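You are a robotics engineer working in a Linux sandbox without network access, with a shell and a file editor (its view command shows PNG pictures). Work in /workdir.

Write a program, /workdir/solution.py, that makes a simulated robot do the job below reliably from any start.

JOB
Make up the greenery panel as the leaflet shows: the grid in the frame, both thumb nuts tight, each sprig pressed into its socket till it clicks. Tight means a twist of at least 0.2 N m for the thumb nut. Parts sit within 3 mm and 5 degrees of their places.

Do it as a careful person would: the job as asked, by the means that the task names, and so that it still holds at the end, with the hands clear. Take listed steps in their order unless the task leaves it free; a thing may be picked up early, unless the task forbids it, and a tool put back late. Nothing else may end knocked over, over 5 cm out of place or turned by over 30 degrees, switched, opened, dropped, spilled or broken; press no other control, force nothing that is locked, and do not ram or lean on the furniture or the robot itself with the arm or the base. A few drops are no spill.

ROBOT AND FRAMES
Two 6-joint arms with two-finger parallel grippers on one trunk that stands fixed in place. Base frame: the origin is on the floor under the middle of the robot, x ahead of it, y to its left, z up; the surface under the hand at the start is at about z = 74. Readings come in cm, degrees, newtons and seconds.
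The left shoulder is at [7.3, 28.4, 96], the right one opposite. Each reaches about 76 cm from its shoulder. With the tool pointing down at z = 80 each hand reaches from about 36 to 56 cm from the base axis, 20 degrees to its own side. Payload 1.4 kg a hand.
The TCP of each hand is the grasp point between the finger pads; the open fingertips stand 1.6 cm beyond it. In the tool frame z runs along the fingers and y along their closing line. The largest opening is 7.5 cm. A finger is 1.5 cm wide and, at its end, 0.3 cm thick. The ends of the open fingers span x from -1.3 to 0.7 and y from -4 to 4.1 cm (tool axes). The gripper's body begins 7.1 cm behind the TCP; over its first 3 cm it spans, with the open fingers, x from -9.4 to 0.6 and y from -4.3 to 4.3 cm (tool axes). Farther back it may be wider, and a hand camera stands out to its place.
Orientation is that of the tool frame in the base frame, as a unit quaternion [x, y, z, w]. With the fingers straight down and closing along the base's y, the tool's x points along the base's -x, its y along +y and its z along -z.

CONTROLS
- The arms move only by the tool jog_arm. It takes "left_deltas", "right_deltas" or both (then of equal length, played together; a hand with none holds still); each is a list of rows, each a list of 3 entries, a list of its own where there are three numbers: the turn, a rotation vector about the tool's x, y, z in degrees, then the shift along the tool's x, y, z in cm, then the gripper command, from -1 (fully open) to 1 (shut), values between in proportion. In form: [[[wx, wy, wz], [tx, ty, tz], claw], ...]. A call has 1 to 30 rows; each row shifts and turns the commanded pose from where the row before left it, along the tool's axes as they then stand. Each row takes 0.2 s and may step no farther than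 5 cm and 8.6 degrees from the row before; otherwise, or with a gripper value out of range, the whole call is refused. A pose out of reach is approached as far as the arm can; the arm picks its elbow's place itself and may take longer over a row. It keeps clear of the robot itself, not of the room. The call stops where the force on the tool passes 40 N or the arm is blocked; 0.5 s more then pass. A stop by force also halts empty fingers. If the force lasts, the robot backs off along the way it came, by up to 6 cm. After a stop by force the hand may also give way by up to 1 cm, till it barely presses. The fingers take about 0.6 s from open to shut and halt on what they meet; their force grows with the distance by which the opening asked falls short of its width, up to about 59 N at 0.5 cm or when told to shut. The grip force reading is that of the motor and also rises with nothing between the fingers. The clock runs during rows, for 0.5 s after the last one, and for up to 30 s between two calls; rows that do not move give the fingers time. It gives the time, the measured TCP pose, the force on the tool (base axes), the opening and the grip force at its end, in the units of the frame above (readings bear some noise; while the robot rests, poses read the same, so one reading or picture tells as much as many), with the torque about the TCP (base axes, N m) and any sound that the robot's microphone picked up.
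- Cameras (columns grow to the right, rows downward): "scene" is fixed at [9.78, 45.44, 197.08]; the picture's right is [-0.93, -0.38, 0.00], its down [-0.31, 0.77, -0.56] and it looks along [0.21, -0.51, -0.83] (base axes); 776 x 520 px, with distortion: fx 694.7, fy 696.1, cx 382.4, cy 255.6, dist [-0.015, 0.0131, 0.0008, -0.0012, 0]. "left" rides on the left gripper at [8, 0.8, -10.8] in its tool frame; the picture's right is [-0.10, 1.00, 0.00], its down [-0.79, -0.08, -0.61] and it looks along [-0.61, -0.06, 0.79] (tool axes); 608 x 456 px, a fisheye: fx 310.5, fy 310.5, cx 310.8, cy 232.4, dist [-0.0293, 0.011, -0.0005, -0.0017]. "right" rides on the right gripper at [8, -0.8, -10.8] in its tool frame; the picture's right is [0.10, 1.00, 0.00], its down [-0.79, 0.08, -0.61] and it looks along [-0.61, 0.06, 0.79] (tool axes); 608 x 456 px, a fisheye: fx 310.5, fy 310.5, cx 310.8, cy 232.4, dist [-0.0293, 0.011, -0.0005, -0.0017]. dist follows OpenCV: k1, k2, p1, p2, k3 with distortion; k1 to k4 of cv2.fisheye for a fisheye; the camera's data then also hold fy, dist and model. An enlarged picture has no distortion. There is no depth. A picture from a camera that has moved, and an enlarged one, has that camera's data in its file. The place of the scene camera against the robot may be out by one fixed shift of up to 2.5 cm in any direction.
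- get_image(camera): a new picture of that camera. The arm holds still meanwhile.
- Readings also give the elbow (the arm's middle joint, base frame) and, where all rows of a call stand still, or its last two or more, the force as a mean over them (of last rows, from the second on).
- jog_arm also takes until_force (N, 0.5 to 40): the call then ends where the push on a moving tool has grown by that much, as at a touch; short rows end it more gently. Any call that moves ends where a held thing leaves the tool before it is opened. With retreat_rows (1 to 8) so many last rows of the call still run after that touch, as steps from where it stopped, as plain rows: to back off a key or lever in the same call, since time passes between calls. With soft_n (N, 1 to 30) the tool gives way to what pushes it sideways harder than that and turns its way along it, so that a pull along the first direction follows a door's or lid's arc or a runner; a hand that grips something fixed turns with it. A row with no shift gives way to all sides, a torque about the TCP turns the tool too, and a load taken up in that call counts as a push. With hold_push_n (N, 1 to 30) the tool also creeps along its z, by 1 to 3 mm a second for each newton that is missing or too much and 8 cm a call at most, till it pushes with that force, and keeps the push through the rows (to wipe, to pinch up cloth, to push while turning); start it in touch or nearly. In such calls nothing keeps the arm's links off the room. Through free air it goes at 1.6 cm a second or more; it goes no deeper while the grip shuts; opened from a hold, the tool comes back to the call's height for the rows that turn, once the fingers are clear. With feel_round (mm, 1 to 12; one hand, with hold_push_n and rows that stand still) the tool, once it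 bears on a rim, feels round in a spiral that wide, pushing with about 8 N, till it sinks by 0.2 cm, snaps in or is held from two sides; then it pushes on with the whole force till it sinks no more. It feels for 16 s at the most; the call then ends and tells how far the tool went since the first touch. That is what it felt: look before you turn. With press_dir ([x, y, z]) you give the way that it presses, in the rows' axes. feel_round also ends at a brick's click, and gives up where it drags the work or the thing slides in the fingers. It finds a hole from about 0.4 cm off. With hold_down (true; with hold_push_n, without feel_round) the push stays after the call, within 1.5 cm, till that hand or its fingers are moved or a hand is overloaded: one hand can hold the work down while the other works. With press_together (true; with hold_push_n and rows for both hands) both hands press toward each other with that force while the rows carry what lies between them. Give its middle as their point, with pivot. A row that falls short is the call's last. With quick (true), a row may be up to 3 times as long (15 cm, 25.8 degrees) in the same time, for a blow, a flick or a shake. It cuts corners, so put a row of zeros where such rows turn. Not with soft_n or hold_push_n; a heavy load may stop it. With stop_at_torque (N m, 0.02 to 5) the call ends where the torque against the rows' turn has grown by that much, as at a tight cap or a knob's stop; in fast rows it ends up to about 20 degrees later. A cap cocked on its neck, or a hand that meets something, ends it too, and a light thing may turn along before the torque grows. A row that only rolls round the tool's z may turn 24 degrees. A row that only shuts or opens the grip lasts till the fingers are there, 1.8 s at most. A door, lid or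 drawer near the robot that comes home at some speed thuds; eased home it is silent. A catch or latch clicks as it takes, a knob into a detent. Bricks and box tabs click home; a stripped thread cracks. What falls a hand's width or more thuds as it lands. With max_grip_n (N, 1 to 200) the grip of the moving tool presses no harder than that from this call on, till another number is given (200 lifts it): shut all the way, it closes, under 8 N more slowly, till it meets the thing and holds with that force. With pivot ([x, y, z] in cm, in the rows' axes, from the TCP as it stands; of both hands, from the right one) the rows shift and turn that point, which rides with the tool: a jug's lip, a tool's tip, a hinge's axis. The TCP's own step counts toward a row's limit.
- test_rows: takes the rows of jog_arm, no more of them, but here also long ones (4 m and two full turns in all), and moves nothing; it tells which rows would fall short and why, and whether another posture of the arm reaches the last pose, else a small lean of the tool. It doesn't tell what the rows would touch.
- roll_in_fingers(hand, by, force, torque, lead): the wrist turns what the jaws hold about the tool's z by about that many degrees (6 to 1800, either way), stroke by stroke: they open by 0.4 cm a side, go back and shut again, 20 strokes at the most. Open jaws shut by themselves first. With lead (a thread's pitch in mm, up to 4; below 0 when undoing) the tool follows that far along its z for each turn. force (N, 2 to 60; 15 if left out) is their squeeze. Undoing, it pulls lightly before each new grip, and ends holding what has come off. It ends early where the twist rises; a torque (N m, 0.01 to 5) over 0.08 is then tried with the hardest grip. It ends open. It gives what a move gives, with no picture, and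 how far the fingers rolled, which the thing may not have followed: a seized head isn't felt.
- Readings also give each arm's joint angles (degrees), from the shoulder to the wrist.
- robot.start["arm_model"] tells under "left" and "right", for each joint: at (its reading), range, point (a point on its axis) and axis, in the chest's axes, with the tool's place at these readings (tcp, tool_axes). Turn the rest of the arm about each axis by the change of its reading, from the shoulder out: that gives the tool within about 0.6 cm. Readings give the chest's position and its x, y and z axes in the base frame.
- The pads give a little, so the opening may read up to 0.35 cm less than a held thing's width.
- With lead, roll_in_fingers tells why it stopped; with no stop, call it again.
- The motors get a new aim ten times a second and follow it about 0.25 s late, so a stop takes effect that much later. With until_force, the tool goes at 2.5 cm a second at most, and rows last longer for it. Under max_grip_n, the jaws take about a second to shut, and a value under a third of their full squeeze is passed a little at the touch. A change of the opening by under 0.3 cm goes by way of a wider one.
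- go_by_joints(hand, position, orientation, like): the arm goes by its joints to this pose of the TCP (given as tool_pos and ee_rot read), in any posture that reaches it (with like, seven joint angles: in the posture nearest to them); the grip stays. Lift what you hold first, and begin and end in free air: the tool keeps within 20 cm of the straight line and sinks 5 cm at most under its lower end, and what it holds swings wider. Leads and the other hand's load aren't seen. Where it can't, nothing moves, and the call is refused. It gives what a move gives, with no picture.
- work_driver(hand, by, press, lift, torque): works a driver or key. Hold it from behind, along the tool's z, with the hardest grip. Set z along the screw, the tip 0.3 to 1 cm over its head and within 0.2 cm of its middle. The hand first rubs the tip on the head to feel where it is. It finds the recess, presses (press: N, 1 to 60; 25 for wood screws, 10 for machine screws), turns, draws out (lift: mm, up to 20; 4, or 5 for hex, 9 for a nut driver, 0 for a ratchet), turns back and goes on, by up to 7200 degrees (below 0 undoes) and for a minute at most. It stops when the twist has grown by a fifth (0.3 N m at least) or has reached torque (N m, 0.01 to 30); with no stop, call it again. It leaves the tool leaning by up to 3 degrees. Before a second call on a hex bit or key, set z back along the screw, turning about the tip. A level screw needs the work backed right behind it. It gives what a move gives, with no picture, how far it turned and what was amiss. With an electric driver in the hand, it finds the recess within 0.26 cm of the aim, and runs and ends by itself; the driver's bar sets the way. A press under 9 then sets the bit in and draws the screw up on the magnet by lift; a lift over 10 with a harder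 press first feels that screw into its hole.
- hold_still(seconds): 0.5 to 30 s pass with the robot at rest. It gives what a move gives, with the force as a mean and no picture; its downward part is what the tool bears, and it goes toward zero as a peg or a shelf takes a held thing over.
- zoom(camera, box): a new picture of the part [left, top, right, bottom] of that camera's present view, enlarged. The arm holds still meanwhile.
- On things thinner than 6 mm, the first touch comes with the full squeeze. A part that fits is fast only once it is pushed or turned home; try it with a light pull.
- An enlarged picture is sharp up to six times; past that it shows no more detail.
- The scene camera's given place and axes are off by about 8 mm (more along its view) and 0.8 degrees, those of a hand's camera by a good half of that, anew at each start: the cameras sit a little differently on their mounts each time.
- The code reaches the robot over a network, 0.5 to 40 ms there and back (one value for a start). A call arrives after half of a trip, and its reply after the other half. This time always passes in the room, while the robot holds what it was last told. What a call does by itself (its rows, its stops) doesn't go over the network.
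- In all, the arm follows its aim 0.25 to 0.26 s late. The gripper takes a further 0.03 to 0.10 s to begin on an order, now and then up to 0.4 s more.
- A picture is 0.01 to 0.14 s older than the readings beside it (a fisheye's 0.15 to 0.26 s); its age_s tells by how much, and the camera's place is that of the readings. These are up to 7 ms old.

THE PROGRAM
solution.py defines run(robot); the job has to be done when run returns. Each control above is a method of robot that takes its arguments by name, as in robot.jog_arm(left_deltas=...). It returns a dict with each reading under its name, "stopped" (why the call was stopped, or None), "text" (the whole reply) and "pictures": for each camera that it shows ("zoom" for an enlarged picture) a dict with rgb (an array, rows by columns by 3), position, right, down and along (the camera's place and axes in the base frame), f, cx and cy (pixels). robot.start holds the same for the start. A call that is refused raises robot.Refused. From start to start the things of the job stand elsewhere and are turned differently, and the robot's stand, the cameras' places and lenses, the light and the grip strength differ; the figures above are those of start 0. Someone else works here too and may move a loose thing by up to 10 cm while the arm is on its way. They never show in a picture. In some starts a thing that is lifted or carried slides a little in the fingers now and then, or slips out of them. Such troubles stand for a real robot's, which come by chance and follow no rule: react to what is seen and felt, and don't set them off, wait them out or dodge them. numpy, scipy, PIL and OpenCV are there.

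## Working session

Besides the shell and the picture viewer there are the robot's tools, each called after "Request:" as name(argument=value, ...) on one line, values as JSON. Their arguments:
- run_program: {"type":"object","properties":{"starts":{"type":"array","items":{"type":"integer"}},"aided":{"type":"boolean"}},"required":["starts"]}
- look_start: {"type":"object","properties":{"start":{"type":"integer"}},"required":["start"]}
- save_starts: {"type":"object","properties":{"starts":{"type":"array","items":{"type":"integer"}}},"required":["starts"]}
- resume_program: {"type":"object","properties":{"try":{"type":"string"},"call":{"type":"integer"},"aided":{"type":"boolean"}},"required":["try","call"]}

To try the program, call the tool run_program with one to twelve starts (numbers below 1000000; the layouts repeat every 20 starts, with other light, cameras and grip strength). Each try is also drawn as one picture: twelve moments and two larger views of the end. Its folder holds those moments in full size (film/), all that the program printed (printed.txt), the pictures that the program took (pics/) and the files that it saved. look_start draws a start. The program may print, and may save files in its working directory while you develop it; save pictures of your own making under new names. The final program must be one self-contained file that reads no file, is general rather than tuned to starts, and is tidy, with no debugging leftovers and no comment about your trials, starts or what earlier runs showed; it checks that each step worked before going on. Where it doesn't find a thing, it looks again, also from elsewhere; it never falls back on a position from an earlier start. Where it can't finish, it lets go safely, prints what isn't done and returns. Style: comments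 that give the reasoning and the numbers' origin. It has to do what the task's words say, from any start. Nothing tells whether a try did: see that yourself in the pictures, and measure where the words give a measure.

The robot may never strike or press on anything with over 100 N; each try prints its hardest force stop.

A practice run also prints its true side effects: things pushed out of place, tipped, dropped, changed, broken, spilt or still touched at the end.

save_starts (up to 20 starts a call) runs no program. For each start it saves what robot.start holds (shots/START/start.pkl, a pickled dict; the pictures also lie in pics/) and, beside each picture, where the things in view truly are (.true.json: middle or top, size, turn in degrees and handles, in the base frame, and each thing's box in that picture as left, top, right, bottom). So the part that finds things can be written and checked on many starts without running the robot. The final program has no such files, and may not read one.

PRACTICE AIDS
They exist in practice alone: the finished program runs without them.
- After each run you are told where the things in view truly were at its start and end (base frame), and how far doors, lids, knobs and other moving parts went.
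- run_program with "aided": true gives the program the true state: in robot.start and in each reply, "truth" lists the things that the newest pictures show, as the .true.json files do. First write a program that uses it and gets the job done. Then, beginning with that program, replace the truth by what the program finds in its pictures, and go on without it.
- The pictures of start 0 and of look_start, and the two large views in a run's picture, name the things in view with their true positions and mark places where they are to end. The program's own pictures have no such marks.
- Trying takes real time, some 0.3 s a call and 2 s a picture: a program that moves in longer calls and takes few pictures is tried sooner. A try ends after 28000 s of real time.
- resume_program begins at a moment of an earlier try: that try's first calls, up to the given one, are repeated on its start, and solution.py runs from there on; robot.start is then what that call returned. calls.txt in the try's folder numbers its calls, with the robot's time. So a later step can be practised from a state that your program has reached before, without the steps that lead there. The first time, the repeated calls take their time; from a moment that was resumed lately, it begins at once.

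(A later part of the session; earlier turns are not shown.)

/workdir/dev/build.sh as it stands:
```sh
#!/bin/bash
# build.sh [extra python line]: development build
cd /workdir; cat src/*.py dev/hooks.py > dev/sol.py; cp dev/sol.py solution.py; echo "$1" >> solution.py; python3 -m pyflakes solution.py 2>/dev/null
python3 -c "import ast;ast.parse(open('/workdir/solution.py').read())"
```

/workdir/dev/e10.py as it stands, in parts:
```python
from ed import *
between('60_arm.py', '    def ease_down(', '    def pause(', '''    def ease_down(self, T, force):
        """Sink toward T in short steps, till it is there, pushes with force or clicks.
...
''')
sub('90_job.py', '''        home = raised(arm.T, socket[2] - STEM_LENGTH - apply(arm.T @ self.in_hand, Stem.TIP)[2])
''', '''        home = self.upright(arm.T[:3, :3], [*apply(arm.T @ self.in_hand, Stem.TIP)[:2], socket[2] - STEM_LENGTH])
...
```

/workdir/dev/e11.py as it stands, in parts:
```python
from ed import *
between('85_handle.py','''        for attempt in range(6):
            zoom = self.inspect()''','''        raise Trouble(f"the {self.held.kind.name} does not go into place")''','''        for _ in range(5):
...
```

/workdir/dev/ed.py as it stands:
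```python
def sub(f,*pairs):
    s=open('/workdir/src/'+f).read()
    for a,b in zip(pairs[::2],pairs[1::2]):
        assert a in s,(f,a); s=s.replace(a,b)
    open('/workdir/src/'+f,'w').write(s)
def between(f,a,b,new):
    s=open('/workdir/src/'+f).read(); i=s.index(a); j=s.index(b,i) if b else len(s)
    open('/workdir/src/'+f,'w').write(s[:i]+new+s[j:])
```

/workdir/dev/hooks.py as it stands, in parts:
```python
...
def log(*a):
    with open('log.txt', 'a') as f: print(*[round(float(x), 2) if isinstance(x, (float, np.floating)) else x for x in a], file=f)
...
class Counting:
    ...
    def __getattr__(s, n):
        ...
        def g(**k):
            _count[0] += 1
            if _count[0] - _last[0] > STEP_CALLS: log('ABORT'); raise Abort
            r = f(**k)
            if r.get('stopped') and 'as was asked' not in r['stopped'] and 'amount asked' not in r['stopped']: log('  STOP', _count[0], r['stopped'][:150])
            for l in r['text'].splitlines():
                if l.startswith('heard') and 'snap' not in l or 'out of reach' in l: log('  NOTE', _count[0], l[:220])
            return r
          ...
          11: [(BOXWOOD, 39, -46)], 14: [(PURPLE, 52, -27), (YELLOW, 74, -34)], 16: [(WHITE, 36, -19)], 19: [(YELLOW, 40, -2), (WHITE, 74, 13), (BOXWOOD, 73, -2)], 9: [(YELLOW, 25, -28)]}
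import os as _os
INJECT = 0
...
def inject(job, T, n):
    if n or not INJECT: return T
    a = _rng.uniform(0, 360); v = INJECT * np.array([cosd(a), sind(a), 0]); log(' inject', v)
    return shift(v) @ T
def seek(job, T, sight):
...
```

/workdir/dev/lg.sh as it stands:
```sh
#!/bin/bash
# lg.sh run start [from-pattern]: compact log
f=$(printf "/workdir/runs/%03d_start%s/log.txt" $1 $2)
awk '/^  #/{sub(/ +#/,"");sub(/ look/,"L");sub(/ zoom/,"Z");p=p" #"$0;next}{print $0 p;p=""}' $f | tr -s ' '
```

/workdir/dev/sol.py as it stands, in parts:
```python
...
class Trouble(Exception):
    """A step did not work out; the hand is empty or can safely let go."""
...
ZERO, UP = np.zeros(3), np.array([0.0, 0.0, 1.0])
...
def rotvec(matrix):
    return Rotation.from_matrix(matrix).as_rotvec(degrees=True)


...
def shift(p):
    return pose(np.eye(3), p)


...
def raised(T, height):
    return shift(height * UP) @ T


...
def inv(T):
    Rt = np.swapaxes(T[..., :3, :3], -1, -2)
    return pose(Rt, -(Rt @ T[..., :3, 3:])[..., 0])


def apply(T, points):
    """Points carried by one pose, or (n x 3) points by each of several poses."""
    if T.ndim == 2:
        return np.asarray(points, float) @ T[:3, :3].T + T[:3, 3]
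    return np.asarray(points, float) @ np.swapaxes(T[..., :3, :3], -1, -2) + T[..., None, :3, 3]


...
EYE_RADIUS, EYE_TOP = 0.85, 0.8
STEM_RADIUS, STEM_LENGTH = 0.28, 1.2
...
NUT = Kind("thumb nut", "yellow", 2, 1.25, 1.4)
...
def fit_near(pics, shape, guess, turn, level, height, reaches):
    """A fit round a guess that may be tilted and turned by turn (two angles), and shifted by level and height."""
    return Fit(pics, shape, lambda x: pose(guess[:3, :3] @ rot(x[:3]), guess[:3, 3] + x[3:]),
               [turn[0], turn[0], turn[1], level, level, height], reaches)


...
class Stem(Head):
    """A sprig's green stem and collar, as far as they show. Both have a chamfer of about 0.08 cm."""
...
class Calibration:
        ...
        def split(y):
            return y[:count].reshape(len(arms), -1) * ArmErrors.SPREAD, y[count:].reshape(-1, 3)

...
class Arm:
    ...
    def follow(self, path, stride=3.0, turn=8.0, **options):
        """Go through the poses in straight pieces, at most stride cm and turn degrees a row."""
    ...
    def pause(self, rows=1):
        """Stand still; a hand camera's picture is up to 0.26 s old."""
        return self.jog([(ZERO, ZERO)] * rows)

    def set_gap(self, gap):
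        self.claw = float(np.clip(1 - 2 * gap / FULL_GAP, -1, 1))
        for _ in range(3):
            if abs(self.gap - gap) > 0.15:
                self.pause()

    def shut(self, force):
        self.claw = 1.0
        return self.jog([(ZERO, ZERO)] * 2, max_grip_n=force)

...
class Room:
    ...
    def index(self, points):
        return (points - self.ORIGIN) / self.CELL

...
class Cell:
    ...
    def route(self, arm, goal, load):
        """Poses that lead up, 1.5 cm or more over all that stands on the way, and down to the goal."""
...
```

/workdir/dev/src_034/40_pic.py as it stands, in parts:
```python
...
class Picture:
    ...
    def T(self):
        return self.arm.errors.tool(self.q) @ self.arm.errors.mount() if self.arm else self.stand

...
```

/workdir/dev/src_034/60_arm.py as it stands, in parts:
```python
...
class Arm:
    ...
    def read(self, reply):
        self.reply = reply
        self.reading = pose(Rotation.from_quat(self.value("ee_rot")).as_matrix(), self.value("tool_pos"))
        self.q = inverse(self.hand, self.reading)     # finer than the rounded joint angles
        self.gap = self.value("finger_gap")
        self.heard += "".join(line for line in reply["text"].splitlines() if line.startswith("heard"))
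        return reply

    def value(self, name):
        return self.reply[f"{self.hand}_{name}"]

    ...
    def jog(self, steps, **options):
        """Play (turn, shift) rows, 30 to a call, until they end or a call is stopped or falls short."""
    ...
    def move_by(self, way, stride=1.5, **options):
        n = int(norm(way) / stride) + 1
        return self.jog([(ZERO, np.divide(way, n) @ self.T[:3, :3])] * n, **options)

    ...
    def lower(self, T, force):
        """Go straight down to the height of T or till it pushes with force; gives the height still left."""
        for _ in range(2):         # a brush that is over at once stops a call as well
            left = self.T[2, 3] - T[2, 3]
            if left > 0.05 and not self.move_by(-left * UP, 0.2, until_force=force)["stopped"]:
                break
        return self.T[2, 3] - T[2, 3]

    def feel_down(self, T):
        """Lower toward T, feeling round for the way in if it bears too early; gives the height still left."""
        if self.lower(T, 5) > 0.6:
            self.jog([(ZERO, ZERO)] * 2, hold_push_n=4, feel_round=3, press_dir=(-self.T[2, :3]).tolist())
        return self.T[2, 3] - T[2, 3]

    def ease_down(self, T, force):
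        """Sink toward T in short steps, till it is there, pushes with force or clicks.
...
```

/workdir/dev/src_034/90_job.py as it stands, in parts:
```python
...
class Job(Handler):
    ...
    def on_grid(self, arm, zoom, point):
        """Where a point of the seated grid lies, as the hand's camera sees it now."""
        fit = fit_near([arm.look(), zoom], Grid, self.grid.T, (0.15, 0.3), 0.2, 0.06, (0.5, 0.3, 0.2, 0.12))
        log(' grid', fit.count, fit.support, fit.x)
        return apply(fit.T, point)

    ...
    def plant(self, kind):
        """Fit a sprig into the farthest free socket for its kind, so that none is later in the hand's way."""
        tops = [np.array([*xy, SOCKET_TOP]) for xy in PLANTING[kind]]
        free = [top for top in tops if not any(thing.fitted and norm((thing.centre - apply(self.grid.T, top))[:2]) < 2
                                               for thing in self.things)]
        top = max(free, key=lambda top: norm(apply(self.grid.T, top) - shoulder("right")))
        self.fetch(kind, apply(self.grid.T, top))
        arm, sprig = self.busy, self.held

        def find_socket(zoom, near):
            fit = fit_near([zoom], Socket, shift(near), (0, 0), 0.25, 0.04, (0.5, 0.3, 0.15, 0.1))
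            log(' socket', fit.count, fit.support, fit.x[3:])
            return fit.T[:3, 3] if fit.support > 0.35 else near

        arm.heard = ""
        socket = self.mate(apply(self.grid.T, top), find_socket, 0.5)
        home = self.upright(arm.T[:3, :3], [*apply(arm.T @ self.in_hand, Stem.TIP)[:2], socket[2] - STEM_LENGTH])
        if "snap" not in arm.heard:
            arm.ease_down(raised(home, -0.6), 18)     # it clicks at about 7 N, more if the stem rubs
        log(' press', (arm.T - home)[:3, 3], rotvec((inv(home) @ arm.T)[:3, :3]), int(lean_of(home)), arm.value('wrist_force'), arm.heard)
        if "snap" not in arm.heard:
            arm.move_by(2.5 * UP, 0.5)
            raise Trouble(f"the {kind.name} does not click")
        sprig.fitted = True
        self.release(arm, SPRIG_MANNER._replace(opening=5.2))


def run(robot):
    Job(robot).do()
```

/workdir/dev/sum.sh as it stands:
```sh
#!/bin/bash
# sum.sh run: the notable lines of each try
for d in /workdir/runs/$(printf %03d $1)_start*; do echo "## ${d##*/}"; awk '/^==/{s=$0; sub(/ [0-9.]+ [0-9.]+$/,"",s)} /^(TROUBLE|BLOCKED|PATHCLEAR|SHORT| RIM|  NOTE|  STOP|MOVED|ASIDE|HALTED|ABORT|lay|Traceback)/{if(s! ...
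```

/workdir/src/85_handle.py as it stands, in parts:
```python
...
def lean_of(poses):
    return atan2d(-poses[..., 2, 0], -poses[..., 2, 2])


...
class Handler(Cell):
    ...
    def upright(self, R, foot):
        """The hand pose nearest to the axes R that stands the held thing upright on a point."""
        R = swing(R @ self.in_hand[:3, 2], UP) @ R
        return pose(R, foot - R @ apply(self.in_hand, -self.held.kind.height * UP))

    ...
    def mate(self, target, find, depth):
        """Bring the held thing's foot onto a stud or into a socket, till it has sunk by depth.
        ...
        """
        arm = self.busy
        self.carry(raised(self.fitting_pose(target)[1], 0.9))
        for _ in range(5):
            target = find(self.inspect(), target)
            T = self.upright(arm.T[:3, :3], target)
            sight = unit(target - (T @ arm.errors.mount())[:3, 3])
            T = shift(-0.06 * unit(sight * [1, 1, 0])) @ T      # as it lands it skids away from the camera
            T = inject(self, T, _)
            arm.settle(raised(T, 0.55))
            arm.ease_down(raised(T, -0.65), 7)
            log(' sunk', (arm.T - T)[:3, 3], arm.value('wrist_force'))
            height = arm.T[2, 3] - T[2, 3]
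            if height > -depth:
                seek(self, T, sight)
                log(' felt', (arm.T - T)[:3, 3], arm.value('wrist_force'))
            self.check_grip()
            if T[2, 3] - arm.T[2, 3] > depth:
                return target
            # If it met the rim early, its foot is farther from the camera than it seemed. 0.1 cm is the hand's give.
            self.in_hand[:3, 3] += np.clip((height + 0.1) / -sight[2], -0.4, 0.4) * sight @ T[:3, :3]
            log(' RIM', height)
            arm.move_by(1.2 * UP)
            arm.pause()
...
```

```bash
cd /workdir; dev/lg.sh 35 37 | sed -n '/== yellow sprig 3/,/== yellow sprig 4/p' | cut -c1-160;  dev/lg.sh 35 35 | sed -n '/== boxwood sprig 2/,/== boxwood sprig 3/p' | cut -c1-160; dev/sum.sh 35
```

```text
== yellow sprig 3 200.5 390.0
stem 0.05 0.05 [0. 0. 1.] #294L #295Z #298L #299Z
located yellow sprig [ 24.04 -30.89 77.93] [0. 0. 1.] 0.73
plan 0.0 right [ 0.47 -0. 0.88]
take 0.72 [ 0.03 0.09 -0.03] #303Z
take 0.64 [-0.04 0.01 0.01] #309Z
gap 4.09 [-0.23 0.02 0.32]
 inhand 31 0.47 [ 0. 0. 0. 0.01 0. -0.02] #314Z
 inhand 29 0.88 [-0.39 -0.35 0.21 0.01 0. 0.01]
 inhand 30 0.47 [ 0. 0. 0. -0.03 -0. -0.04] #317Z
 inhand 29 0.88 [ 0.13 0.01 -0.07 0.04 0. 0.02]
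 socket 66 0.67 [-0.05 -0.18 -0.01]
 inject [ 0.1 -0.23 0. ]
 sunk [-0.04 0.08 0.33] [-1.1, -1.2, 12.0]
 STOP 322 stopped in row 2 (right hand): it sank and bears again, or is held from two sides; the commanded pose is now the measured one
 FEEL ["right joints allow a turn about the tool's z of: [170.0, -70.0]", 'the right tool went since the first touch: [-0.18, 0.33, -1.15]', 'heard: snap', 'sto
 felt [-0.18 0.34 -0.72] [1.3, -0.2, 4.3]
 press [-0.1 -0.02 0.48] [ 0.95 -0.98 -0.49] 27 [1.3, -0.2, 4.3] heard: snap
checkpoint 5 call 324
== yellow sprig 4 200.5 443.1
== boxwood sprig 2 19.8 510.2
MOVED [ 60.5 -50.5 77.85] [ 66.5 -48.5 77.85] #397L #398Z #401L #402Z
speed [ 0. -0.01 0. ] [ 69.36 -49.38 76.17] #406L #408L
plan 1.0 right [ 0.69 -0. 0.72]
stem -0.6 0.82 [ 0.07 0. -1. ] #411L #412Z #415L #416Z
stem fit 55 0.71 [ 0.03 -0.01 -1. ] [-0.01 -0.01 -0.03]
stem -1.28 1.5 [ 0. 0. -1.] #419L #420Z #423L #424Z
stem fit 83 0.55 [ 0.06 -0. -1. ] [-0.06 -0.01 0.11]
located boxwood sprig [ 70.11 -49.04 75.88] [ 0.06 -0. -1. ] 0.55
plan 12.13 right [-0.67 -0. -0.74]
take 0.83 [-0. 0.15 0. ] #428Z
take 0.81 [-0.06 0. -0.08] #432Z
gap 4.18 [-0.08 -0. 0.54]
 inhand 49 0.83 [0. 0. 0. 0.04 0. 0.01] #436Z
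 inhand 9 0.18 [-3.49 0.09 3.2 -0. -0.03 0.01]
 OTHER 10 0.59 50.4
lay 24.3 [30. -5. 76.17] [-0.35 0.6 -0.72]
stem -0.08 0.49 [-0.1 0.99 -0.1 ] #453L #454Z #457L #458Z
stem fit 49 1.0 [-0.06 0.92 -0.4 ] [ 0.01 -0.07 0.06]
stem 0.04 0.33 [ 0.03 0.64 -0.77] #461L #462Z #465L #466Z
stem fit 40 0.45 [ 0.05 0.63 -0.78] [ 0.01 -0.09 0.14]
located boxwood sprig [29.72 -7.31 75.11] [ 0.05 0.63 -0.78] 0.45
plan 14.56 right [ 0.7 -0.5 -0.51]
take 0.0 [ 0.02 -0. 0. ] #470Z
MOVED [29.72 -7.31 75.11] [35.72 -9.81 76.55] #474L #475Z #478L #479Z
speed [ 0.31 -0.04 0. ] [ 37.03 -10.33 76.17] #483L #485L
speed [ 0.3 -0.05 0. ] [ 38.6 -10.37 76.17] #489L #491L
HALTED 4.23
speed [0. 0.01 0. ] [ 37.94 -10.54 76.17] #500L #502L
plan 10.45 right [ 0.7 0.5 -0.51]
stem -0.15 0.45 [ 0. 0. -1.] #506L #507Z #511L #512Z
stem fit 35 1.0 [-0. 0.03 -1. ] [-0.02 -0.01 -0.02]
stem -0.57 1.02 [ 0. 0. -1.] #515L #516Z #519L #520Z
stem fit 72 0.81 [ 0.01 0.01 -1. ] [-0. 0.01 -0.1 ]
located boxwood sprig [37.84 -9.96 75.67] [ 0.01 0.01 -1. ] 0.81
plan 9.57 right [ 0.5 -0. -0.87]
take 0.94 [-0.11 0.14 0.02] #525Z
take 0.92 [-0.04 0.01 0.01] #528Z
gap 4.09 [-0.38 0.09 0.14]
 inhand 65 0.88 [0. 0. 0. 0.14 0. 0.05] #531Z
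 inhand 0 0.0 [0. 0. 0. 0. 0. 0.]
 OTHER 7 0.78 35.75
lay 21.4 [38. 1. 76.17] [ 0.75 -0.63 -0.17]
stem -0.45 0.41 [ 0.76 -0.64 0.1 ] #548L #549Z #552L #553Z
stem fit 40 0.98 [ 0.76 -0.65 -0. ] [ 0.06 -0. -0.03]
stem -0.54 0.78 [ 0.77 -0.64 0.03] #556L #557Z #560L #561Z
stem fit 83 0.92 [ 0.76 -0.65 -0.02] [ 0.11 -0.06 0.07]
located boxwood sprig [37.57 0.81 76.17] [ 0.76 -0.65 -0.02] 0.92
plan 7.32 right [ 0.68 -0.5 0.53]
take 0.91 [-0.09 -0.06 0.02] #566Z
take 0.85 [-0.06 0.08 0.01] #572Z
gap 4.35 [-0.21 0.08 0.44]
 inhand 54 0.81 [ 0. 0. 0. 0.04 0. -0.06] #576Z
 inhand 44 0.94 [-1.55 -0.59 -0.44 -0.06 0.04 -0. ]
 inhand 50 0.76 [ 0. 0. 0. -0.01 0. -0.09] #579Z
 inhand 45 0.96 [ 1.21 -0.31 -2.67 -0.03 0.02 0. ]
 socket 41 0.53 [-0.17 -0.1 -0.02]
 inject [-0.03 -0.25 0. ]
 sunk [-0.01 -0.01 -0.83] [0.8, 0.7, 0.4]
 press [-0.04 0.06 0.04] [-0.11 0.01 0.09] 49 [-0.6, 1.8, 1.3] heard: snap
checkpoint 2 call 598
== boxwood sprig 3 19.8 742.2
## 035_start35
== yellow sprig 1: RIM
== yellow sprig 2: < STOP 289 stopped in row 2 (right hand): it sank and bears again, or is held from two sides; the commanded pose is now the measur>
== yellow sprig 3: < STOP 322 stopped in row 2 (right hand): it sank and bears again, or is held from two sides; the commanded pose is now the measur>
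== yellow sprig 4: < STOP 354 stopped in row 2 (right hand): it sank and bears again, or is held from two sides; the commanded pose is now the measur>
== boxwood sprig 1: < STOP 391 stopped in row 2 (right hand): it sank and bears again, or is held from two sides; the commanded pose is now the measur>
== boxwood sprig 2: MOVED lay MOVED HALTED lay
== boxwood sprig 3: RIM
== boxwood sprig 4: < STOP 683 stopped in row 2 (right hand): it sank and bears again, or is held from two sides; the commanded pose is now the measur> <TROUBLE the boxwood sprig does not click> lay
== boxwood sprig 4: < STOP 746 stopped in row 2 (right hand): it sank and bears again, or is held from two sides; the commanded pose is now the measur>
## 035_start37
== yellow sprig 1: RIM
== yellow sprig 2: < STOP 288 stopped in row 2 (right hand): it sank and bears again, or is held from two sides; the commanded pose is now the measur>
== yellow sprig 3: < STOP 322 stopped in row 2 (right hand): it sank and bears again, or is held from two sides; the commanded pose is now the measur>
## 035_start55
== thumb nut 1: RIM RIM
== yellow sprig 2: RIM
== yellow sprig 4: RIM
== boxwood sprig 2: RIM
## 035_start57
== white sprig 1: RIM
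== yellow sprig 1: <TROUBLE the yellow sprig does not click> lay <SHORT [28.48 3.89 77.44] [26.97 3.47 78.2 ] [ 44.07 29.58 131.5 -5.12 70.28 114.28] [ 43.29 32.44 131.14 -8.69 71.04 112.>
== yellow sprig 4: RIM
== boxwood sprig 3: <TROUBLE the boxwood sprig does not click> lay
== boxwood sprig 3: <TROUBLE the boxwood sprig does not click> lay
== boxwood sprig 3: MOVED
```

```bash
cd /workdir/dev; cat > e12.py <<'E'
from ed import *
sub('85_handle.py','''            T = inject(self, T, _)
''','','''                seek(self, T, sight)
''','''                arm.feel_round(2)
''')
sub('60_arm.py','''    def feel_down(self, T):
        """Lower toward T, feeling round for the way in if it bears too early; gives the height still left."""
        if self.lower(T, 5) > 0.6:
            self.jog([(ZERO, ZERO)] * 2, hold_push_n=4, feel_round=3, press_dir=(-self.T[2, :3]).tolist())
        return self.T[2, 3] - T[2, 3]
''','''    def feel_round(self, millimetres):
        """Press lightly downward and seek the way in."""
        self.jog([(ZERO, ZERO)] * 2, hold_push_n=4, feel_round=millimetres, press_dir=(-self.T[2, :3]).tolist())

    def feel_down(self, T):
        """Lower toward T, feeling round if it bears too early; gives the height still left."""
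        if self.lower(T, 5) > 0.6:
            self.feel_round(3)
        return self.T[2, 3] - T[2, 3]
''')
between('90_job.py','''        arm.heard = ""
        socket =''','''        sprig.fitted = True''','''        arm.heard = ""
        for _ in range(2):         # it may have gone down beside the socket
            socket = self.mate(apply(self.grid.T, top), find_socket, 0.5)
            tip = apply(arm.T @ self.in_hand, Stem.TIP)
            home = self.upright(arm.T[:3, :3], [*tip[:2], socket[2] - STEM_LENGTH])
            if "snap" not in arm.heard:
                arm.ease_down(raised(home, -0.6), 18)     # it clicks at about 7 N, more if the stem rubs
            log(' press', (arm.T - home)[:3, 3], rotvec((inv(home) @ arm.T)[:3, :3]), int(lean_of(home)), arm.value('wrist_force'), arm.heard)
            if "snap" in arm.heard:
                break
            arm.move_by(3.5 * UP, 0.5)
        else:
            raise Trouble(f"the {kind.name} does not click")
''')
E
python3 e12.py; python3 - <<'E'
s=open('/workdir/dev/hooks.py').read(); i=s.index('import os as _os'); open('/workdir/dev/hooks.py','w').write(s[:i].replace("and 'amount asked' not in r['stopped']","and 'amount asked' not in r['stopped'] and 'bears again' not in r['stopped']"))
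E
cat ../src/30_kin.py ../src/40_pic.py
```

```text
# ---------------------------------------------------------------------------
# Arm kinematics. Lengths and ranges are those of robot.start["arm_model"].
# ---------------------------------------------------------------------------

SIDE = {"left": -1, "right": 1}    # the two arms' joints 1, 5 and 6 count in opposite senses
UPPER_ARM, FOREARM, WRIST, CRANK = 26.40, 25.22, 7.40, 13.76
WRIST_TO_TCP = np.array([4.40, 0.0, 16.63])
# The elbow is straight at CRANK degrees. It is kept 22 degrees from there, as the lever by which
# joint friction shows as a force on the tool goes to nothing in a straight arm.
JOINT_LOW = np.array([-148.0, -88.0, 36.0, -88.0, 2.0, -118.0])
JOINT_HIGH = np.array([173.0, 118.0, 175.0, 88.0, 178.0, 118.0])
# The robot's own base plate, which reaches over the table's edge: its corners and its top.
PLATE_LOW, PLATE_HIGH, PLATE_TOP = (-9.0, -44.0), (16.0, 44.0), 86.0


def shoulder(hand):
    return np.array([6.0, -30.0 * SIDE[hand], 96.0])


def forward(hand, q):
    """TCP poses for joint angles (... x 6)."""
    q, side = np.asarray(q, float), SIDE[hand]
    links = np.cumsum(q[..., 1:4], -1) - [0, CRANK, 0]
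    lengths = np.array([UPPER_ARM, FOREARM, WRIST])
    radius, heading = 2.0 + sind(links) @ lengths, side * q[..., 0]
    wrist = np.stack([radius * cosd(heading), radius * sind(heading), cosd(links) @ lengths], -1)
    R = (about(2, heading) @ about(1, links[..., 2])
         @ about(0, side * (q[..., 4] - 90)) @ about(2, side * q[..., 5]))
    return pose(R, shoulder(hand) + wrist + R @ WRIST_TO_TCP)


def inverse(hand, T):
    """Joint angles for TCP poses; the elbow comes out straight where a pose is too far."""
    R, side = T[..., :3, :3], SIDE[hand]
    wrist = T[..., :3, 3] - R @ WRIST_TO_TCP - shoulder(hand)
    heading = atan2d(wrist[..., 1], wrist[..., 0])
    local = about(2, -heading) @ R
    pitch = atan2d(local[..., 0, 2], local[..., 2, 2]) % 360
    lean = -np.degrees(np.arcsin(np.clip(local[..., 1, 2], -1, 1)))
    roll = atan2d(local[..., 1, 0], local[..., 1, 1])
    r = norm(wrist[..., :2]) - 2.0 - WRIST * sind(pitch)
    z = wrist[..., 2] - WRIST * cosd(pitch)
    cosine = np.clip((r * r + z * z - UPPER_ARM ** 2 - FOREARM ** 2) / (2 * UPPER_ARM * FOREARM), -1, 1)
    bend = np.degrees(np.arccos(cosine))
    upper = atan2d(r, z) - atan2d(FOREARM * sind(bend), UPPER_ARM + FOREARM * cosine)
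    elbow = bend + CRANK
    return np.stack([side * heading, upper, elbow, pitch - upper - elbow, 90 + side * lean, side * roll], -1)


def joint_margin(q):
    return np.minimum(q - JOINT_LOW, JOINT_HIGH - q).min(-1)


def hand_axes(heading, lean):
    """Fingers that close along a level line and lean from straight down toward the heading.

    The camera is on the side away from the heading, so a lean brings it lower.
    """
    return about(2, heading) @ about(1, 180.0 - np.asarray(lean))


def nominal_mount(hand):
    """The hand camera's pose in the tool frame, as the task gives it."""
    side = SIDE[hand]
    along = unit([-0.609, 0.060 * side, 0.791])
    down = unit(np.cross(along, [0.0975 * side, 0.995, 0.0]))
    return pose(np.column_stack([np.cross(down, along), down, along]), [8.0, -0.8 * side, -10.8])


class ArmErrors:
    """How an arm truly stands for given motor readings.

    The numbers are the joints' offsets, their sag under the arm's weight, the turn and shift
    of the arm's foot, the turn of the camera about the fingertips, a scale, and a shift of the
    hand on the wrist. Fitted to views of the grid and the frame they bring the readings' error
    from degrees and centimetres down to about 0.2 degrees and 0.1 cm. SPREAD is the size to be
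    expected of each.
    """
    SPREAD = np.array([1, 1, 1, 3, 2, 2, 0.5, 0.5, 0.6, 0.4, 0.5, 0.6, 0.3, 0.5, 0.5, 0.4, 0.2, 0.3, 0.1, 0.002,
                       0.15, 0.1, 0.05])

    def __init__(self, hand):
        self.hand = hand
        self.values = np.zeros(len(self.SPREAD))
        self.mount_at_tips = nominal_mount(hand)

    def tool(self, q, values=None):
        x = self.values if values is None else values
        links = np.cumsum(q[..., 1:4], -1) - [0, CRANK, 0]
        upper, fore, tool = np.moveaxis(sind(links), -1, 0)
        # Each joint sags with the level reach of the links beyond it.
        levers = np.stack([1.3 * upper + fore + 0.3 * tool, fore + 0.3 * tool, tool,
                           cosd(q[..., 4]) * cosd(links[..., 2])], -1)
        bent = q + x[:6]
        bent[..., 1:5] += x[6:10] * levers
        foot = shoulder(self.hand)
        T = pose(rot(x[10:13]), x[13:16]) @ shift(-foot) @ forward(self.hand, bent) @ shift(x[20:23])
        T[..., :3, 3] = foot + T[..., :3, 3] * (1 + x[19])
        return T

    def mount(self, values=None):
        x = self.values if values is None else values
        return pose(rot(x[16:19]), Fingers.TIP) @ shift(-Fingers.TIP) @ self.mount_at_tips

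    def reading(self, T):
        """The pose to command so that the tool truly stands at T."""
        aim = T
        for _ in range(3):
            q = inverse(self.hand, aim)
            aim = forward(self.hand, q) @ inv(self.tool(q)) @ T
        return aim


# ---------------------------------------------------------------------------
# Pictures and colours
# ---------------------------------------------------------------------------

def log_colour(rgb):
    """log(R/G), log(B/G) and log brightness; shade changes only the last of them."""
    logs = np.log(rgb + 4.0)       # the 4 calms the grain of nearly black pixels
    return np.stack([logs[..., 0] - logs[..., 1], logs[..., 2] - logs[..., 1], logs[..., 1]], -1)


def table_colour(rgb):
    """The table is the bluest large thing in view; its colour takes out a camera's cast."""
    colours = log_colour(cv2.GaussianBlur(rgb.astype(np.float32), (0, 0), 1.0)).reshape(-1, 3)
    colours = colours[(colours[:, 2] > 3.6) & (np.abs(colours[:, 1]) < 0.3)]
    blueness = colours[:, 1] - colours[:, 0]
    return np.median(colours[blueness > np.percentile(blueness, 97) - 0.12], 0)


def above(value, limit, width):
    """A soft 'value > limit', from 0 to 1."""
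    return np.clip(0.5 + (value - limit) / width, 0.0, 1.0)


def likeness(colours, name):
    """How much colours, taken relative to the table's, look like the named material (0 to 1).

    Typical (red, blue) values: hand and grid (0.16, -0.15), white flower and paper
    (0.16, -0.26), wood (0.38, -0.54), yellow grass and brass (0.35, -1.3), boxwood
    (-0.25, -0.9), purple (0.45, 0.5). The limits lie halfway between neighbours.
    """
    red, blue, light = np.moveaxis(colours, -1, 0)
    if name == "table":
        return above(blue - red, -0.17, 0.1) * above(0.2, np.hypot(red, blue), 0.06)
    if name == "hand":
        return above(0.14, np.hypot(red - 0.16, blue + 0.15), 0.1) * above(-0.1, light, 0.3)
    if name == "wood":
        return above(red, 0.26, 0.1) * above(-0.27, blue, 0.1) * above(blue, -0.85, 0.15)
    if name == "yellow":
        return above(-0.82, blue, 0.2) * above(red, 0.15, 0.1) * above(0.65, red, 0.1)
    if name == "boxwood":
        return above(-0.25, blue, 0.15) * above(0.29, np.abs(red + 0.26), 0.1)
    if name == "stem":             # light thrown back by wood moves it from (-0.2, -0.4) to (0.1, -1.0)
        return above(-0.19, red + 0.45 * blue, 0.1) * above(0.2, red, 0.1)
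    if name == "purple":
        return above(red + blue, 0.33, 0.2) * above(blue, -0.05, 0.1)
    if name == "white":
        return above(0.11, np.abs(red - 0.16), 0.06) * above(0.17, np.abs(blue + 0.31), 0.06)
    raise ValueError(name)


def sample(image, uv):
    """The image's values at pixel positions (... x 2), interpolated."""
    flat = np.clip(uv, -1e4, 1e4).reshape(-1, 2).astype(np.float32)
    count = len(flat)
    flat = np.pad(flat, ((0, 1000 - count % 1000), (0, 0))).reshape(-1, 1000, 2)
    values = cv2.remap(image, flat, None, cv2.INTER_LINEAR, borderMode=cv2.BORDER_REPLICATE)
    return values.reshape((-1,) + image.shape[2:])[:count].reshape(uv.shape[:-1] + image.shape[2:])


def finger_corners(side, gap):
    """Corners of one finger's plate in the tool frame: straight toward the camera, slanted behind."""
    outline = [(0.7, 1.6, 0.3), (-0.45, 1.6, 0.3), (-4.3, -3.0, 1.0), (-7.0, -6.5, 1.6), (0.7, -6.5, 2.3)]
    return np.array([(x, side * (gap / 2 + y), z) for x, z, thick in outline for y in (0, thick)])


HAND_BODY = lattice([-11.5, 0.9], [-5.0, 5.0], [-6.3, -10.5])


class Picture:
    """A picture with its lens; T is the camera's pose as well as it is known."""

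    def __init__(self, data, tint, arm=None):
        self.rgb, self.tint, self.arm = data["rgb"], tint, arm
        self.size = np.array(self.rgb.shape[1::-1])
        self.focal = np.array([data["f"], data.get("fy", data["f"])])
        self.centre = np.array([data["cx"], data["cy"]]) - 0.5    # given from the pixels' corners
        self.model, self.dist = data.get("model"), data.get("dist")
        axes = np.column_stack([data["right"], data["down"], data["along"]])
        self.stand = pose(Rotation.from_matrix(axes).as_matrix(), data["position"])
        if arm:
            self.q, self.gap = arm.q, arm.gap
        self.masks = {}

    @property
    def T(self):
        return self.arm.errors.tool(self.q) @ self.arm.errors.mount() if self.arm else self.stand

    def pixels(self, P):
        """Pixel positions of points given in the camera's axes."""
        k = self.dist
        if self.model == "fisheye":
            r = np.hypot(P[..., 0], P[..., 1]) + 1e-9
            theta = np.arctan2(r, P[..., 2])
            xy = P[..., :2] * (theta * self.fisheye_gain(theta) / r)[..., None]
        else:
            xy = P[..., :2] / np.maximum(P[..., 2:], 1e-2)
            if self.model:
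                x, y = xy[..., 0], xy[..., 1]
                r2 = np.minimum(x * x + y * y, 1.0)
                gain = 1 + r2 * (k[0] + r2 * (k[1] + r2 * k[4]))
                xy = np.stack([x * gain + 2 * k[2] * x * y + k[3] * (r2 + 2 * x * x),
                               y * gain + k[2] * (r2 + 2 * y * y) + 2 * k[3] * x * y], -1)
        return xy * self.focal + self.centre

    def fisheye_gain(self, theta):
        k, t2 = self.dist, np.minimum(theta, 1.4) ** 2
        return 1 + t2 * (k[0] + t2 * (k[1] + t2 * (k[2] + t2 * k[3])))

    def rays(self, uv):
        """Unit lines of sight, in the camera's axes, through pixel positions."""
        xy = (np.asarray(uv, float) - self.centre) / self.focal
        if self.model == "fisheye":
            r = theta = norm(xy)[..., None] + 1e-9
            for _ in range(5):
                theta = r / self.fisheye_gain(theta)
            return np.concatenate([xy / r * np.sin(theta), np.cos(theta)], -1)
        ray = np.concatenate([xy, np.ones_like(xy[..., :1])], -1)
        for _ in range(3 if self.model else 0):
            ray[..., :2] += xy - (self.pixels(ray) - self.centre) / self.focal
        return unit(ray)

    def project(self, points):
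        return self.pixels(apply(inv(self.T), points))

    def on_plane(self, uv, z):
        T = self.T
        ray = self.rays(uv) @ T[:3, :3].T
        return T[:3, 3] + ray * ((z - T[2, 3]) / ray[..., 2:])

    @cached_property
    def smooth(self):
        return cv2.GaussianBlur(self.rgb.astype(np.float32), (0, 0), 0.8 if self.model else 1.3)

    @cached_property
    def colours(self):
        return (log_colour(self.smooth) - self.tint).astype(np.float32)

    def mask(self, name):
        if name not in self.masks:
            self.masks[name] = likeness(self.colours, name).astype(np.float32)
        return self.masks[name]

    @cached_property
    def clear(self):
        """1 where the picture shows the room, 0 at its border and on the camera's own hand."""
        clear = np.zeros(self.size[::-1], np.uint8)
        clear[2:-2, 2:-2] = 1
        if self.model == "fisheye":      # its corners are black
            clear &= cv2.circle(np.zeros_like(clear), tuple(self.centre.astype(int).tolist()), 332, 1, -1)
        if self.arm:
            to_camera = inv(self.arm.errors.mount())
            for corners in (finger_corners(1, self.gap), finger_corners(-1, self.gap), HAND_BODY):
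                for triangle in itertools.combinations(apply(to_camera, corners), 3):
                    rim = np.linspace(triangle, np.roll(triangle, -1, 0), 4, False, axis=1).reshape(-1, 3)
                    cv2.fillPoly(clear, [np.clip(self.pixels(rim), -3e4, 3e4).astype(np.int32)], 0)
        return clear.astype(np.float32)

    def sees(self, uv):
        return sample(self.clear, uv) > 0.99
```

```bash
cd /workdir/dev; cat > e13.py <<'E'
from ed import *
between('90_job.py','''        zoom = arm.zoom(nut.centre, 4)
''','''    @staticmethod
    def twist''','''        if turned < 2000 and not self.is_down(arm, x):
            raise Trouble("the nut is not down on the grid")

    def is_down(self, arm, x):
        """Whether a nut is seen to lie on its eye; at the start of its thread it is 0.63 cm higher."""
        zoom = arm.zoom(self.nuts[x].centre, 4)
        seat = shift(self.on_grid(arm, zoom, [x, 0, EYE_TOP + NUT.height]))
        fit = fit_near([zoom], Nut, seat, (1, 0), 0.01, 0.5, (0.6, 0.3, 0.2))
        log('nut', fit.support, fit.x)
        return fit.support > 0.35 and fit.x[5] < 0.45

''')
E
python3 e13.py; cat >> hooks.py <<'E'
def drops(table):
    """table: start -> {step name: fraction of the first carry at which the thing is let fall}"""
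    import os
    todo = dict(table[int(os.getcwd().split('start')[-1])]); now = [None]
    attempt, travel, every = Job.attempt, Cell.travel, Job.steps
    names = list(todo)
    def my_attempt(job, name, *a): now[0] = name; return attempt(job, name, *a)
    def my_travel(job, arm, goal, load=None):
        if load is None or todo.get(now[0]) is None: return travel(job, arm, goal, load)
        f = todo.pop(now[0]); path = job.route(arm, goal, load)
        arm.follow(path[:max(1, round(f * len(path)))], 4.0)
        log('DROP', arm.T[:3, 3]); arm.set_gap(min(arm.gap + 2.5, 7.5)); arm.pause(3); arm.shut(40)
        raise Trouble('dropped on purpose')
    Job.attempt, Cell.travel = my_attempt, my_travel
    Job.steps = lambda job: [x for i, x in enumerate(every(job)) if i < 2 or x[0] in names]
G_, N1, N2, W1 = 'the grid in the frame', 'thumb nut 1', 'thumb nut 2', 'white sprig 1'
Y1, Y2, Y3, Y4 = (f'yellow sprig {i}' for i in (1, 2, 3, 4))
E
cd ..; dev/build.sh "STEP_CALLS=500; Job.tighten=lambda s,x: s.busy.move_by(3*UP); drops({58:{G_:0.5,N1:0.5,N2:0.9,W1:0.9,Y1:0.5},38:{G_:0.85,N1:0.8,N2:0.3,W1:None,Y1:0.85},33:{G_:0.7,N1:1.0,N2:0.7,W1:0.7,Y1:None,Y2:1.0},31:{G_:1.0,N1:0.65,N2:0.1,W1:0.1,Y1:0.75}})"
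```

```text
(no output)
```

Request:
run_program(starts=[58,38,33,31])

```text
start 58: the program ran to its end; ended at 756 s after 611 calls; force stops 0; side effects: sprig grass3 on the floor; picture: runs/036_start58/film.png
truly, at the start (base frame, cm): lattice grid middle [40.8, 11.7, 74.9], turned 137.0 degrees; thumb nut middle [28.7, -9.3, 75.0], turned -157.0 degrees; thumb nut middle [24.1, -27.4, 75.0], turned -108.0 degrees; boxwood sprig middle [60.6, -58.1, 76.7], turned -112.0 degrees; purple flower sprig middle [33.9, -59.1, 76.7], turned 112.0 degrees; yellow grass sprig middle [26.7, -38.6, 76.7], turned 97.0 degrees; boxwood sprig middle [36.7, -41.7, 76.7], turned 92.0 degrees; yellow grass sprig middle [47.1, -59.2, 76.7], turned 86.0 degrees; white flower sprig middle [23.2, -58.1, 76.7], turned -92.0 degrees; yellow grass sprig middle [29.3, -20.2, 76.7], turned -161.0 degrees; boxwood sprig middle [26.7, -51.3, 77.1], turned -90.0 degrees; yellow grass sprig middle [56.2, -46.9, 76.7], turned -160.0 degrees; purple flower sprig middle [30.4, -31.4, 76.7], turned 90.0 degrees; boxwood sprig middle [48.3, -44.7, 77.1], turned -90.0 degrees; wall frame middle [44.2, -23.0, 75.3], turned -90.0 degrees; purple tier middle [30.7, -70.0, 76.5], turned -90.0 degrees
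truly, at the end (base frame, cm): lattice grid middle [44.2, -23.1, 75.8], turned -90.0 degrees; thumb nut middle [44.2, -11.8, 77.3], turned -57.0 degrees; thumb nut middle [31.0, -18.6, 75.1], turned -23.0 degrees; boxwood sprig middle [60.6, -58.1, 76.7], turned -112.0 degrees; purple flower sprig middle [33.9, -59.1, 76.7], turned 112.0 degrees; yellow grass sprig middle [26.7, -38.6, 76.7], turned 97.0 degrees; boxwood sprig middle [36.7, -41.7, 76.7], turned 92.0 degrees; yellow grass sprig middle [47.1, -59.2, 76.7], turned 86.0 degrees; white flower sprig middle [23.2, -58.1, 76.7], turned -92.0 degrees; yellow grass sprig middle [-3.7, -26.9, 2.7], turned 85.0 degrees; boxwood sprig middle [26.7, -51.3, 77.1], turned -90.0 degrees; yellow grass sprig middle [56.2, -46.9, 76.7], turned -160.0 degrees; purple flower sprig middle [30.4, -31.4, 76.7], turned 90.0 degrees; boxwood sprig middle [48.3, -44.7, 77.1], turned -90.0 degrees; brown box right lid wing middle [27.5, 39.9, 74.1], turned to 0.0 degrees (shut 90.0, open 0.0); brown box right back ear middle [26.5, 51.0, 74.1], turned to 0.0 degrees (shut 90.0, open 0.0)
truly, parts that move: brown box lid flap turns from 90 (shut) to 0 (open) degrees: 0 at the start, 0 to 0 on the way, 0 at the end; brown box right lid wing turns from 90 (shut) to 0 (open) degrees: 0 at the start, 0 to 0 on the way, 0 at the end; brown box lid turns from 90 (shut) to 0 (open) degrees: 0 at the start, 0 to 0 on the way, 0 at the end; brown box left lid wing turns from 90 (shut) to 0 (open) degrees: 0 at the start, 0 to 0 on the way, 0 at the end; brown box back wall turns from 90 (shut) to 0 (open) degrees: -0 at the start, -0 to -0 on the way, -0 at the end; brown box right back ear turns from 90 (shut) to 0 (open) degrees: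 0 at the start, 0 to 0 on the way, 0 at the end
the grid in the frame: dropped on purpose
thumb nut 1: dropped on purpose
thumb nut 2: a yellow sprig is nowhere to be seen
thumb nut 2: a yellow sprig is nowhere to be seen
thumb nut 2: a yellow sprig is nowhere to be seen
thumb nut 2: a yellow sprig is nowhere to be seen
thumb nut 2: a yellow sprig is nowhere to be seen
thumb nut 2: a yellow sprig is nowhere to be seen
Not done: thumb nut 2, white sprig 1, yellow sprig 1

start 38: the program ran to its end; ended at 767 s after 592 calls; force stops 0; side effects: none; picture: runs/036_start38/film.png
truly, at the start (base frame, cm): lattice grid middle [40.8, 11.7, 74.9], turned 137.0 degrees; thumb nut middle [28.7, -9.3, 75.0], turned -157.0 degrees; thumb nut middle [24.2, -27.4, 75.0], turned -108.0 degrees; boxwood sprig middle [60.6, -58.1, 76.7], turned -112.0 degrees; purple flower sprig middle [33.9, -59.1, 76.7], turned 112.0 degrees; yellow grass sprig middle [26.7, -38.6, 76.7], turned 97.0 degrees; boxwood sprig middle [36.7, -41.7, 76.7], turned 92.0 degrees; yellow grass sprig middle [47.2, -59.2, 76.7], turned 86.0 degrees; white flower sprig middle [23.3, -58.1, 76.7], turned -92.0 degrees; yellow grass sprig middle [29.3, -20.2, 76.7], turned -161.0 degrees; boxwood sprig middle [26.7, -51.3, 77.1], turned -90.0 degrees; yellow grass sprig middle [56.2, -46.9, 76.7], turned -160.0 degrees; purple flower sprig middle [30.5, -31.4, 76.7], turned 90.0 degrees; boxwood sprig middle [48.3, -44.7, 77.1], turned -90.0 degrees; wall frame middle [44.2, -23.0, 75.3], turned -90.0 degrees; purple tier middle [30.7, -70.0, 76.5], turned -90.0 degrees
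truly, at the end (base frame, cm): lattice grid middle [44.2, -22.9, 75.8], turned 90.0 degrees; thumb nut middle [44.1, -34.1, 77.3], turned -68.0 degrees; thumb nut middle [44.1, -11.7, 77.3], turned -61.0 degrees; boxwood sprig middle [60.6, -58.1, 76.7], turned -112.0 degrees; purple flower sprig middle [33.9, -59.1, 76.7], turned 112.0 degrees; yellow grass sprig middle [50.1, -26.3, 78.3], turned -77.0 degrees; boxwood sprig middle [36.7, -41.7, 76.7], turned 92.0 degrees; yellow grass sprig middle [47.2, -59.2, 76.7], turned 86.0 degrees; white flower sprig middle [44.2, -22.9, 78.3], turned 107.0 degrees; yellow grass sprig middle [24.5, -26.0, 76.7], turned 77.0 degrees; boxwood sprig middle [26.7, -51.3, 77.1], turned -90.0 degrees; yellow grass sprig middle [56.2, -46.9, 76.7], turned -160.0 degrees; purple flower sprig middle [30.5, -31.4, 76.7], turned 90.0 degrees; boxwood sprig middle [48.3, -44.7, 77.1], turned -90.0 degrees; brown box right lid wing middle [27.5, 39.9, 74.1], turned to 0.0 degrees (shut 90.0, open 0.0); brown box right back ear middle [26.5, 51.0, 74.1], turned to 0.0 degrees (shut 90.0, open 0.0)
truly, parts that move: brown box lid flap turns from 90 (shut) to 0 (open) degrees: 0 at the start, 0 to 0 on the way, 0 at the end; brown box right lid wing turns from 90 (shut) to 0 (open) degrees: 0 at the start, 0 to 0 on the way, 0 at the end; brown box lid turns from 90 (shut) to 0 (open) degrees: 0 at the start, 0 to 0 on the way, 0 at the end; brown box left lid wing turns from 90 (shut) to 0 (open) degrees: 0 at the start, 0 to 0 on the way, 0 at the end; brown box back wall turns from 90 (shut) to 0 (open) degrees: -0 at the start, -0 to -0 on the way, -0 at the end; brown box right back ear turns from 90 (shut) to 0 (open) degrees: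 0 at the start, 0 to 0 on the way, 0 at the end
the grid in the frame: dropped on purpose
thumb nut 1: dropped on purpose
thumb nut 2: dropped on purpose
yellow sprig 1: dropped on purpose
The panel is made up.

start 33: the program ran to its end; ended at 837 s after 696 calls; force stops 0; side effects: green nut2 is still touched; picture: runs/036_start33/film.png
truly, at the start (base frame, cm): lattice grid middle [47.9, 8.0, 74.9], turned -5.0 degrees; thumb nut middle [29.4, -30.6, 75.0], turned -27.0 degrees; thumb nut middle [30.3, -7.3, 75.0], turned -119.0 degrees; boxwood sprig middle [32.1, -51.3, 77.1], turned -90.0 degrees; purple flower sprig middle [36.7, -58.4, 76.7], turned -52.0 degrees; yellow grass sprig middle [55.1, -53.6, 76.7], turned -22.0 degrees; boxwood sprig middle [56.1, -44.4, 76.7], turned 102.0 degrees; yellow grass sprig middle [27.5, -58.9, 76.7], turned 57.0 degrees; white flower sprig middle [39.4, -42.1, 76.7], turned -101.0 degrees; yellow grass sprig middle [55.1, -60.7, 76.7], turned 21.0 degrees; boxwood sprig middle [26.4, -22.6, 76.7], turned -55.0 degrees; yellow grass sprig middle [37.5, -51.3, 77.1], turned -90.0 degrees; purple flower sprig middle [30.1, -42.3, 76.7], turned -5.0 degrees; boxwood sprig middle [58.4, -32.7, 76.7], turned 111.0 degrees; sprig holder middle [40.2, -48.0, 74.8], turned -90.0 degrees; wall frame middle [44.2, -23.0, 75.3], turned -90.0 degrees
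truly, at the end (base frame, cm): lattice grid middle [44.1, -23.1, 75.8], turned -90.0 degrees; thumb nut middle [44.2, -11.9, 77.3], turned 84.0 degrees; thumb nut middle [36.6, 0.7, 76.2], turned -150.0 degrees; boxwood sprig middle [32.1, -51.3, 77.1], turned -90.0 degrees; purple flower sprig middle [36.7, -58.4, 76.7], turned -52.0 degrees; yellow grass sprig middle [55.1, -53.6, 76.7], turned -22.0 degrees; boxwood sprig middle [56.1, -44.4, 76.7], turned 102.0 degrees; yellow grass sprig middle [27.5, -58.9, 76.7], turned 57.0 degrees; white flower sprig middle [39.4, -42.1, 76.7], turned -101.0 degrees; yellow grass sprig middle [55.1, -60.7, 76.7], turned 21.0 degrees; boxwood sprig middle [21.8, -27.1, 76.2], turned -4.0 degrees; yellow grass sprig middle [37.5, -51.3, 77.1], turned -90.0 degrees; purple flower sprig middle [30.1, -42.3, 76.7], turned -5.0 degrees; boxwood sprig middle [58.4, -32.7, 76.7], turned 111.0 degrees; brown box right lid wing middle [27.5, 39.9, 74.1], turned to 0.0 degrees (shut 90.0, open 0.0); brown box right back ear middle [26.5, 51.0, 74.1], turned to 0.0 degrees (shut 90.0, open 0.0)
truly, parts that move: brown box lid flap turns from 90 (shut) to 0 (open) degrees: 0 at the start, 0 to 0 on the way, 0 at the end; brown box right lid wing turns from 90 (shut) to 0 (open) degrees: 0 at the start, 0 to 0 on the way, 0 at the end; brown box lid turns from 90 (shut) to 0 (open) degrees: 0 at the start, 0 to 0 on the way, 0 at the end; brown box back wall turns from 90 (shut) to 0 (open) degrees: -0 at the start, -0 to -0 on the way, -0 at the end; brown box right back ear turns from 90 (shut) to 0 (open) degrees: 0 at the start, 0 to 0 on the way, 0 at the end
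the grid in the frame: dropped on purpose
thumb nut 1: dropped on purpose
thumb nut 2: dropped on purpose
thumb nut 2: no good grip on a thumb nut was found
thumb nut 2: no good grip on a thumb nut was found
aborted

start 31: the program ran to its end; ended at 533 s after 432 calls; force stops 0; side effects: none; picture: runs/036_start31/film.png
truly, at the start (base frame, cm): lattice grid middle [45.6, 4.0, 74.9], turned 134.0 degrees; thumb nut middle [25.4, -14.1, 75.0], turned -124.0 degrees; thumb nut middle [62.8, -43.4, 75.0], turned 126.0 degrees; boxwood sprig middle [32.1, -58.8, 76.7], turned -109.0 degrees; purple flower sprig middle [61.4, -66.6, 76.7], turned -63.0 degrees; yellow grass sprig middle [32.7, -20.0, 76.7], turned 53.0 degrees; boxwood sprig middle [53.3, -56.3, 77.1], turned -90.0 degrees; yellow grass sprig middle [32.5, -41.2, 76.7], turned -96.0 degrees; white flower sprig middle [53.9, -65.0, 76.7], turned 26.0 degrees; yellow grass sprig middle [65.2, -57.0, 76.7], turned 37.0 degrees; boxwood sprig middle [46.9, -64.4, 76.7], turned -96.0 degrees; yellow grass sprig middle [42.5, -56.3, 77.1], turned -90.0 degrees; purple flower sprig middle [30.1, -28.3, 76.7], turned 74.0 degrees; boxwood sprig middle [39.0, -45.9, 76.2], turned 145.0 degrees; purple tier middle [35.7, -75.0, 76.5], turned -90.0 degrees; sprig holder middle [45.2, -53.0, 74.8], turned -90.0 degrees
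truly, at the end (base frame, cm): lattice grid middle [49.2, -28.0, 75.8], turned -90.0 degrees; thumb nut middle [47.8, -16.5, 76.3], turned 55.0 degrees; thumb nut middle [49.1, -39.2, 77.3], turned 138.0 degrees; boxwood sprig middle [32.1, -58.8, 76.7], turned -109.0 degrees; purple flower sprig middle [61.4, -66.6, 76.7], turned -63.0 degrees; yellow grass sprig middle [32.7, -20.0, 76.7], turned 53.0 degrees; boxwood sprig middle [53.3, -56.3, 77.1], turned -90.0 degrees; yellow grass sprig middle [55.1, -31.4, 78.3], turned 9.0 degrees; white flower sprig middle [49.2, -28.0, 78.3], turned 16.0 degrees; yellow grass sprig middle [65.2, -57.0, 76.7], turned 37.0 degrees; boxwood sprig middle [46.9, -64.4, 76.7], turned -96.0 degrees; yellow grass sprig middle [42.5, -56.3, 77.1], turned -90.0 degrees; purple flower sprig middle [30.1, -28.3, 76.7], turned 74.0 degrees; boxwood sprig middle [39.0, -45.9, 76.2], turned 145.0 degrees; brown box right back ear middle [31.5, 46.0, 74.1], turned to 0.0 degrees (shut 90.0, open 0.0); brown box right lid wing middle [32.5, 34.9, 74.1], turned to 0.0 degrees (shut 90.0, open 0.0)
truly, parts that move: brown box lid flap turns from 90 (shut) to 0 (open) degrees: 0 at the start, 0 to 0 on the way, 0 at the end; brown box right lid wing turns from 90 (shut) to 0 (open) degrees: 0 at the start, 0 to 0 on the way, 0 at the end; brown box lid turns from 90 (shut) to 0 (open) degrees: 0 at the start, 0 to 0 on the way, 0 at the end; brown box right side turns from 90 (shut) to 0 (open) degrees: -0 at the start, -0 to -0 on the way, -0 at the end; brown box right back ear turns from 90 (shut) to 0 (open) degrees: 0 at the start, 0 to 0 on the way, 0 at the end
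the grid in the frame: dropped on purpose
thumb nut 1: dropped on purpose
thumb nut 2: dropped on purpose
white sprig 1: dropped on purpose
yellow sprig 1: dropped on purpose
The panel is made up.
```

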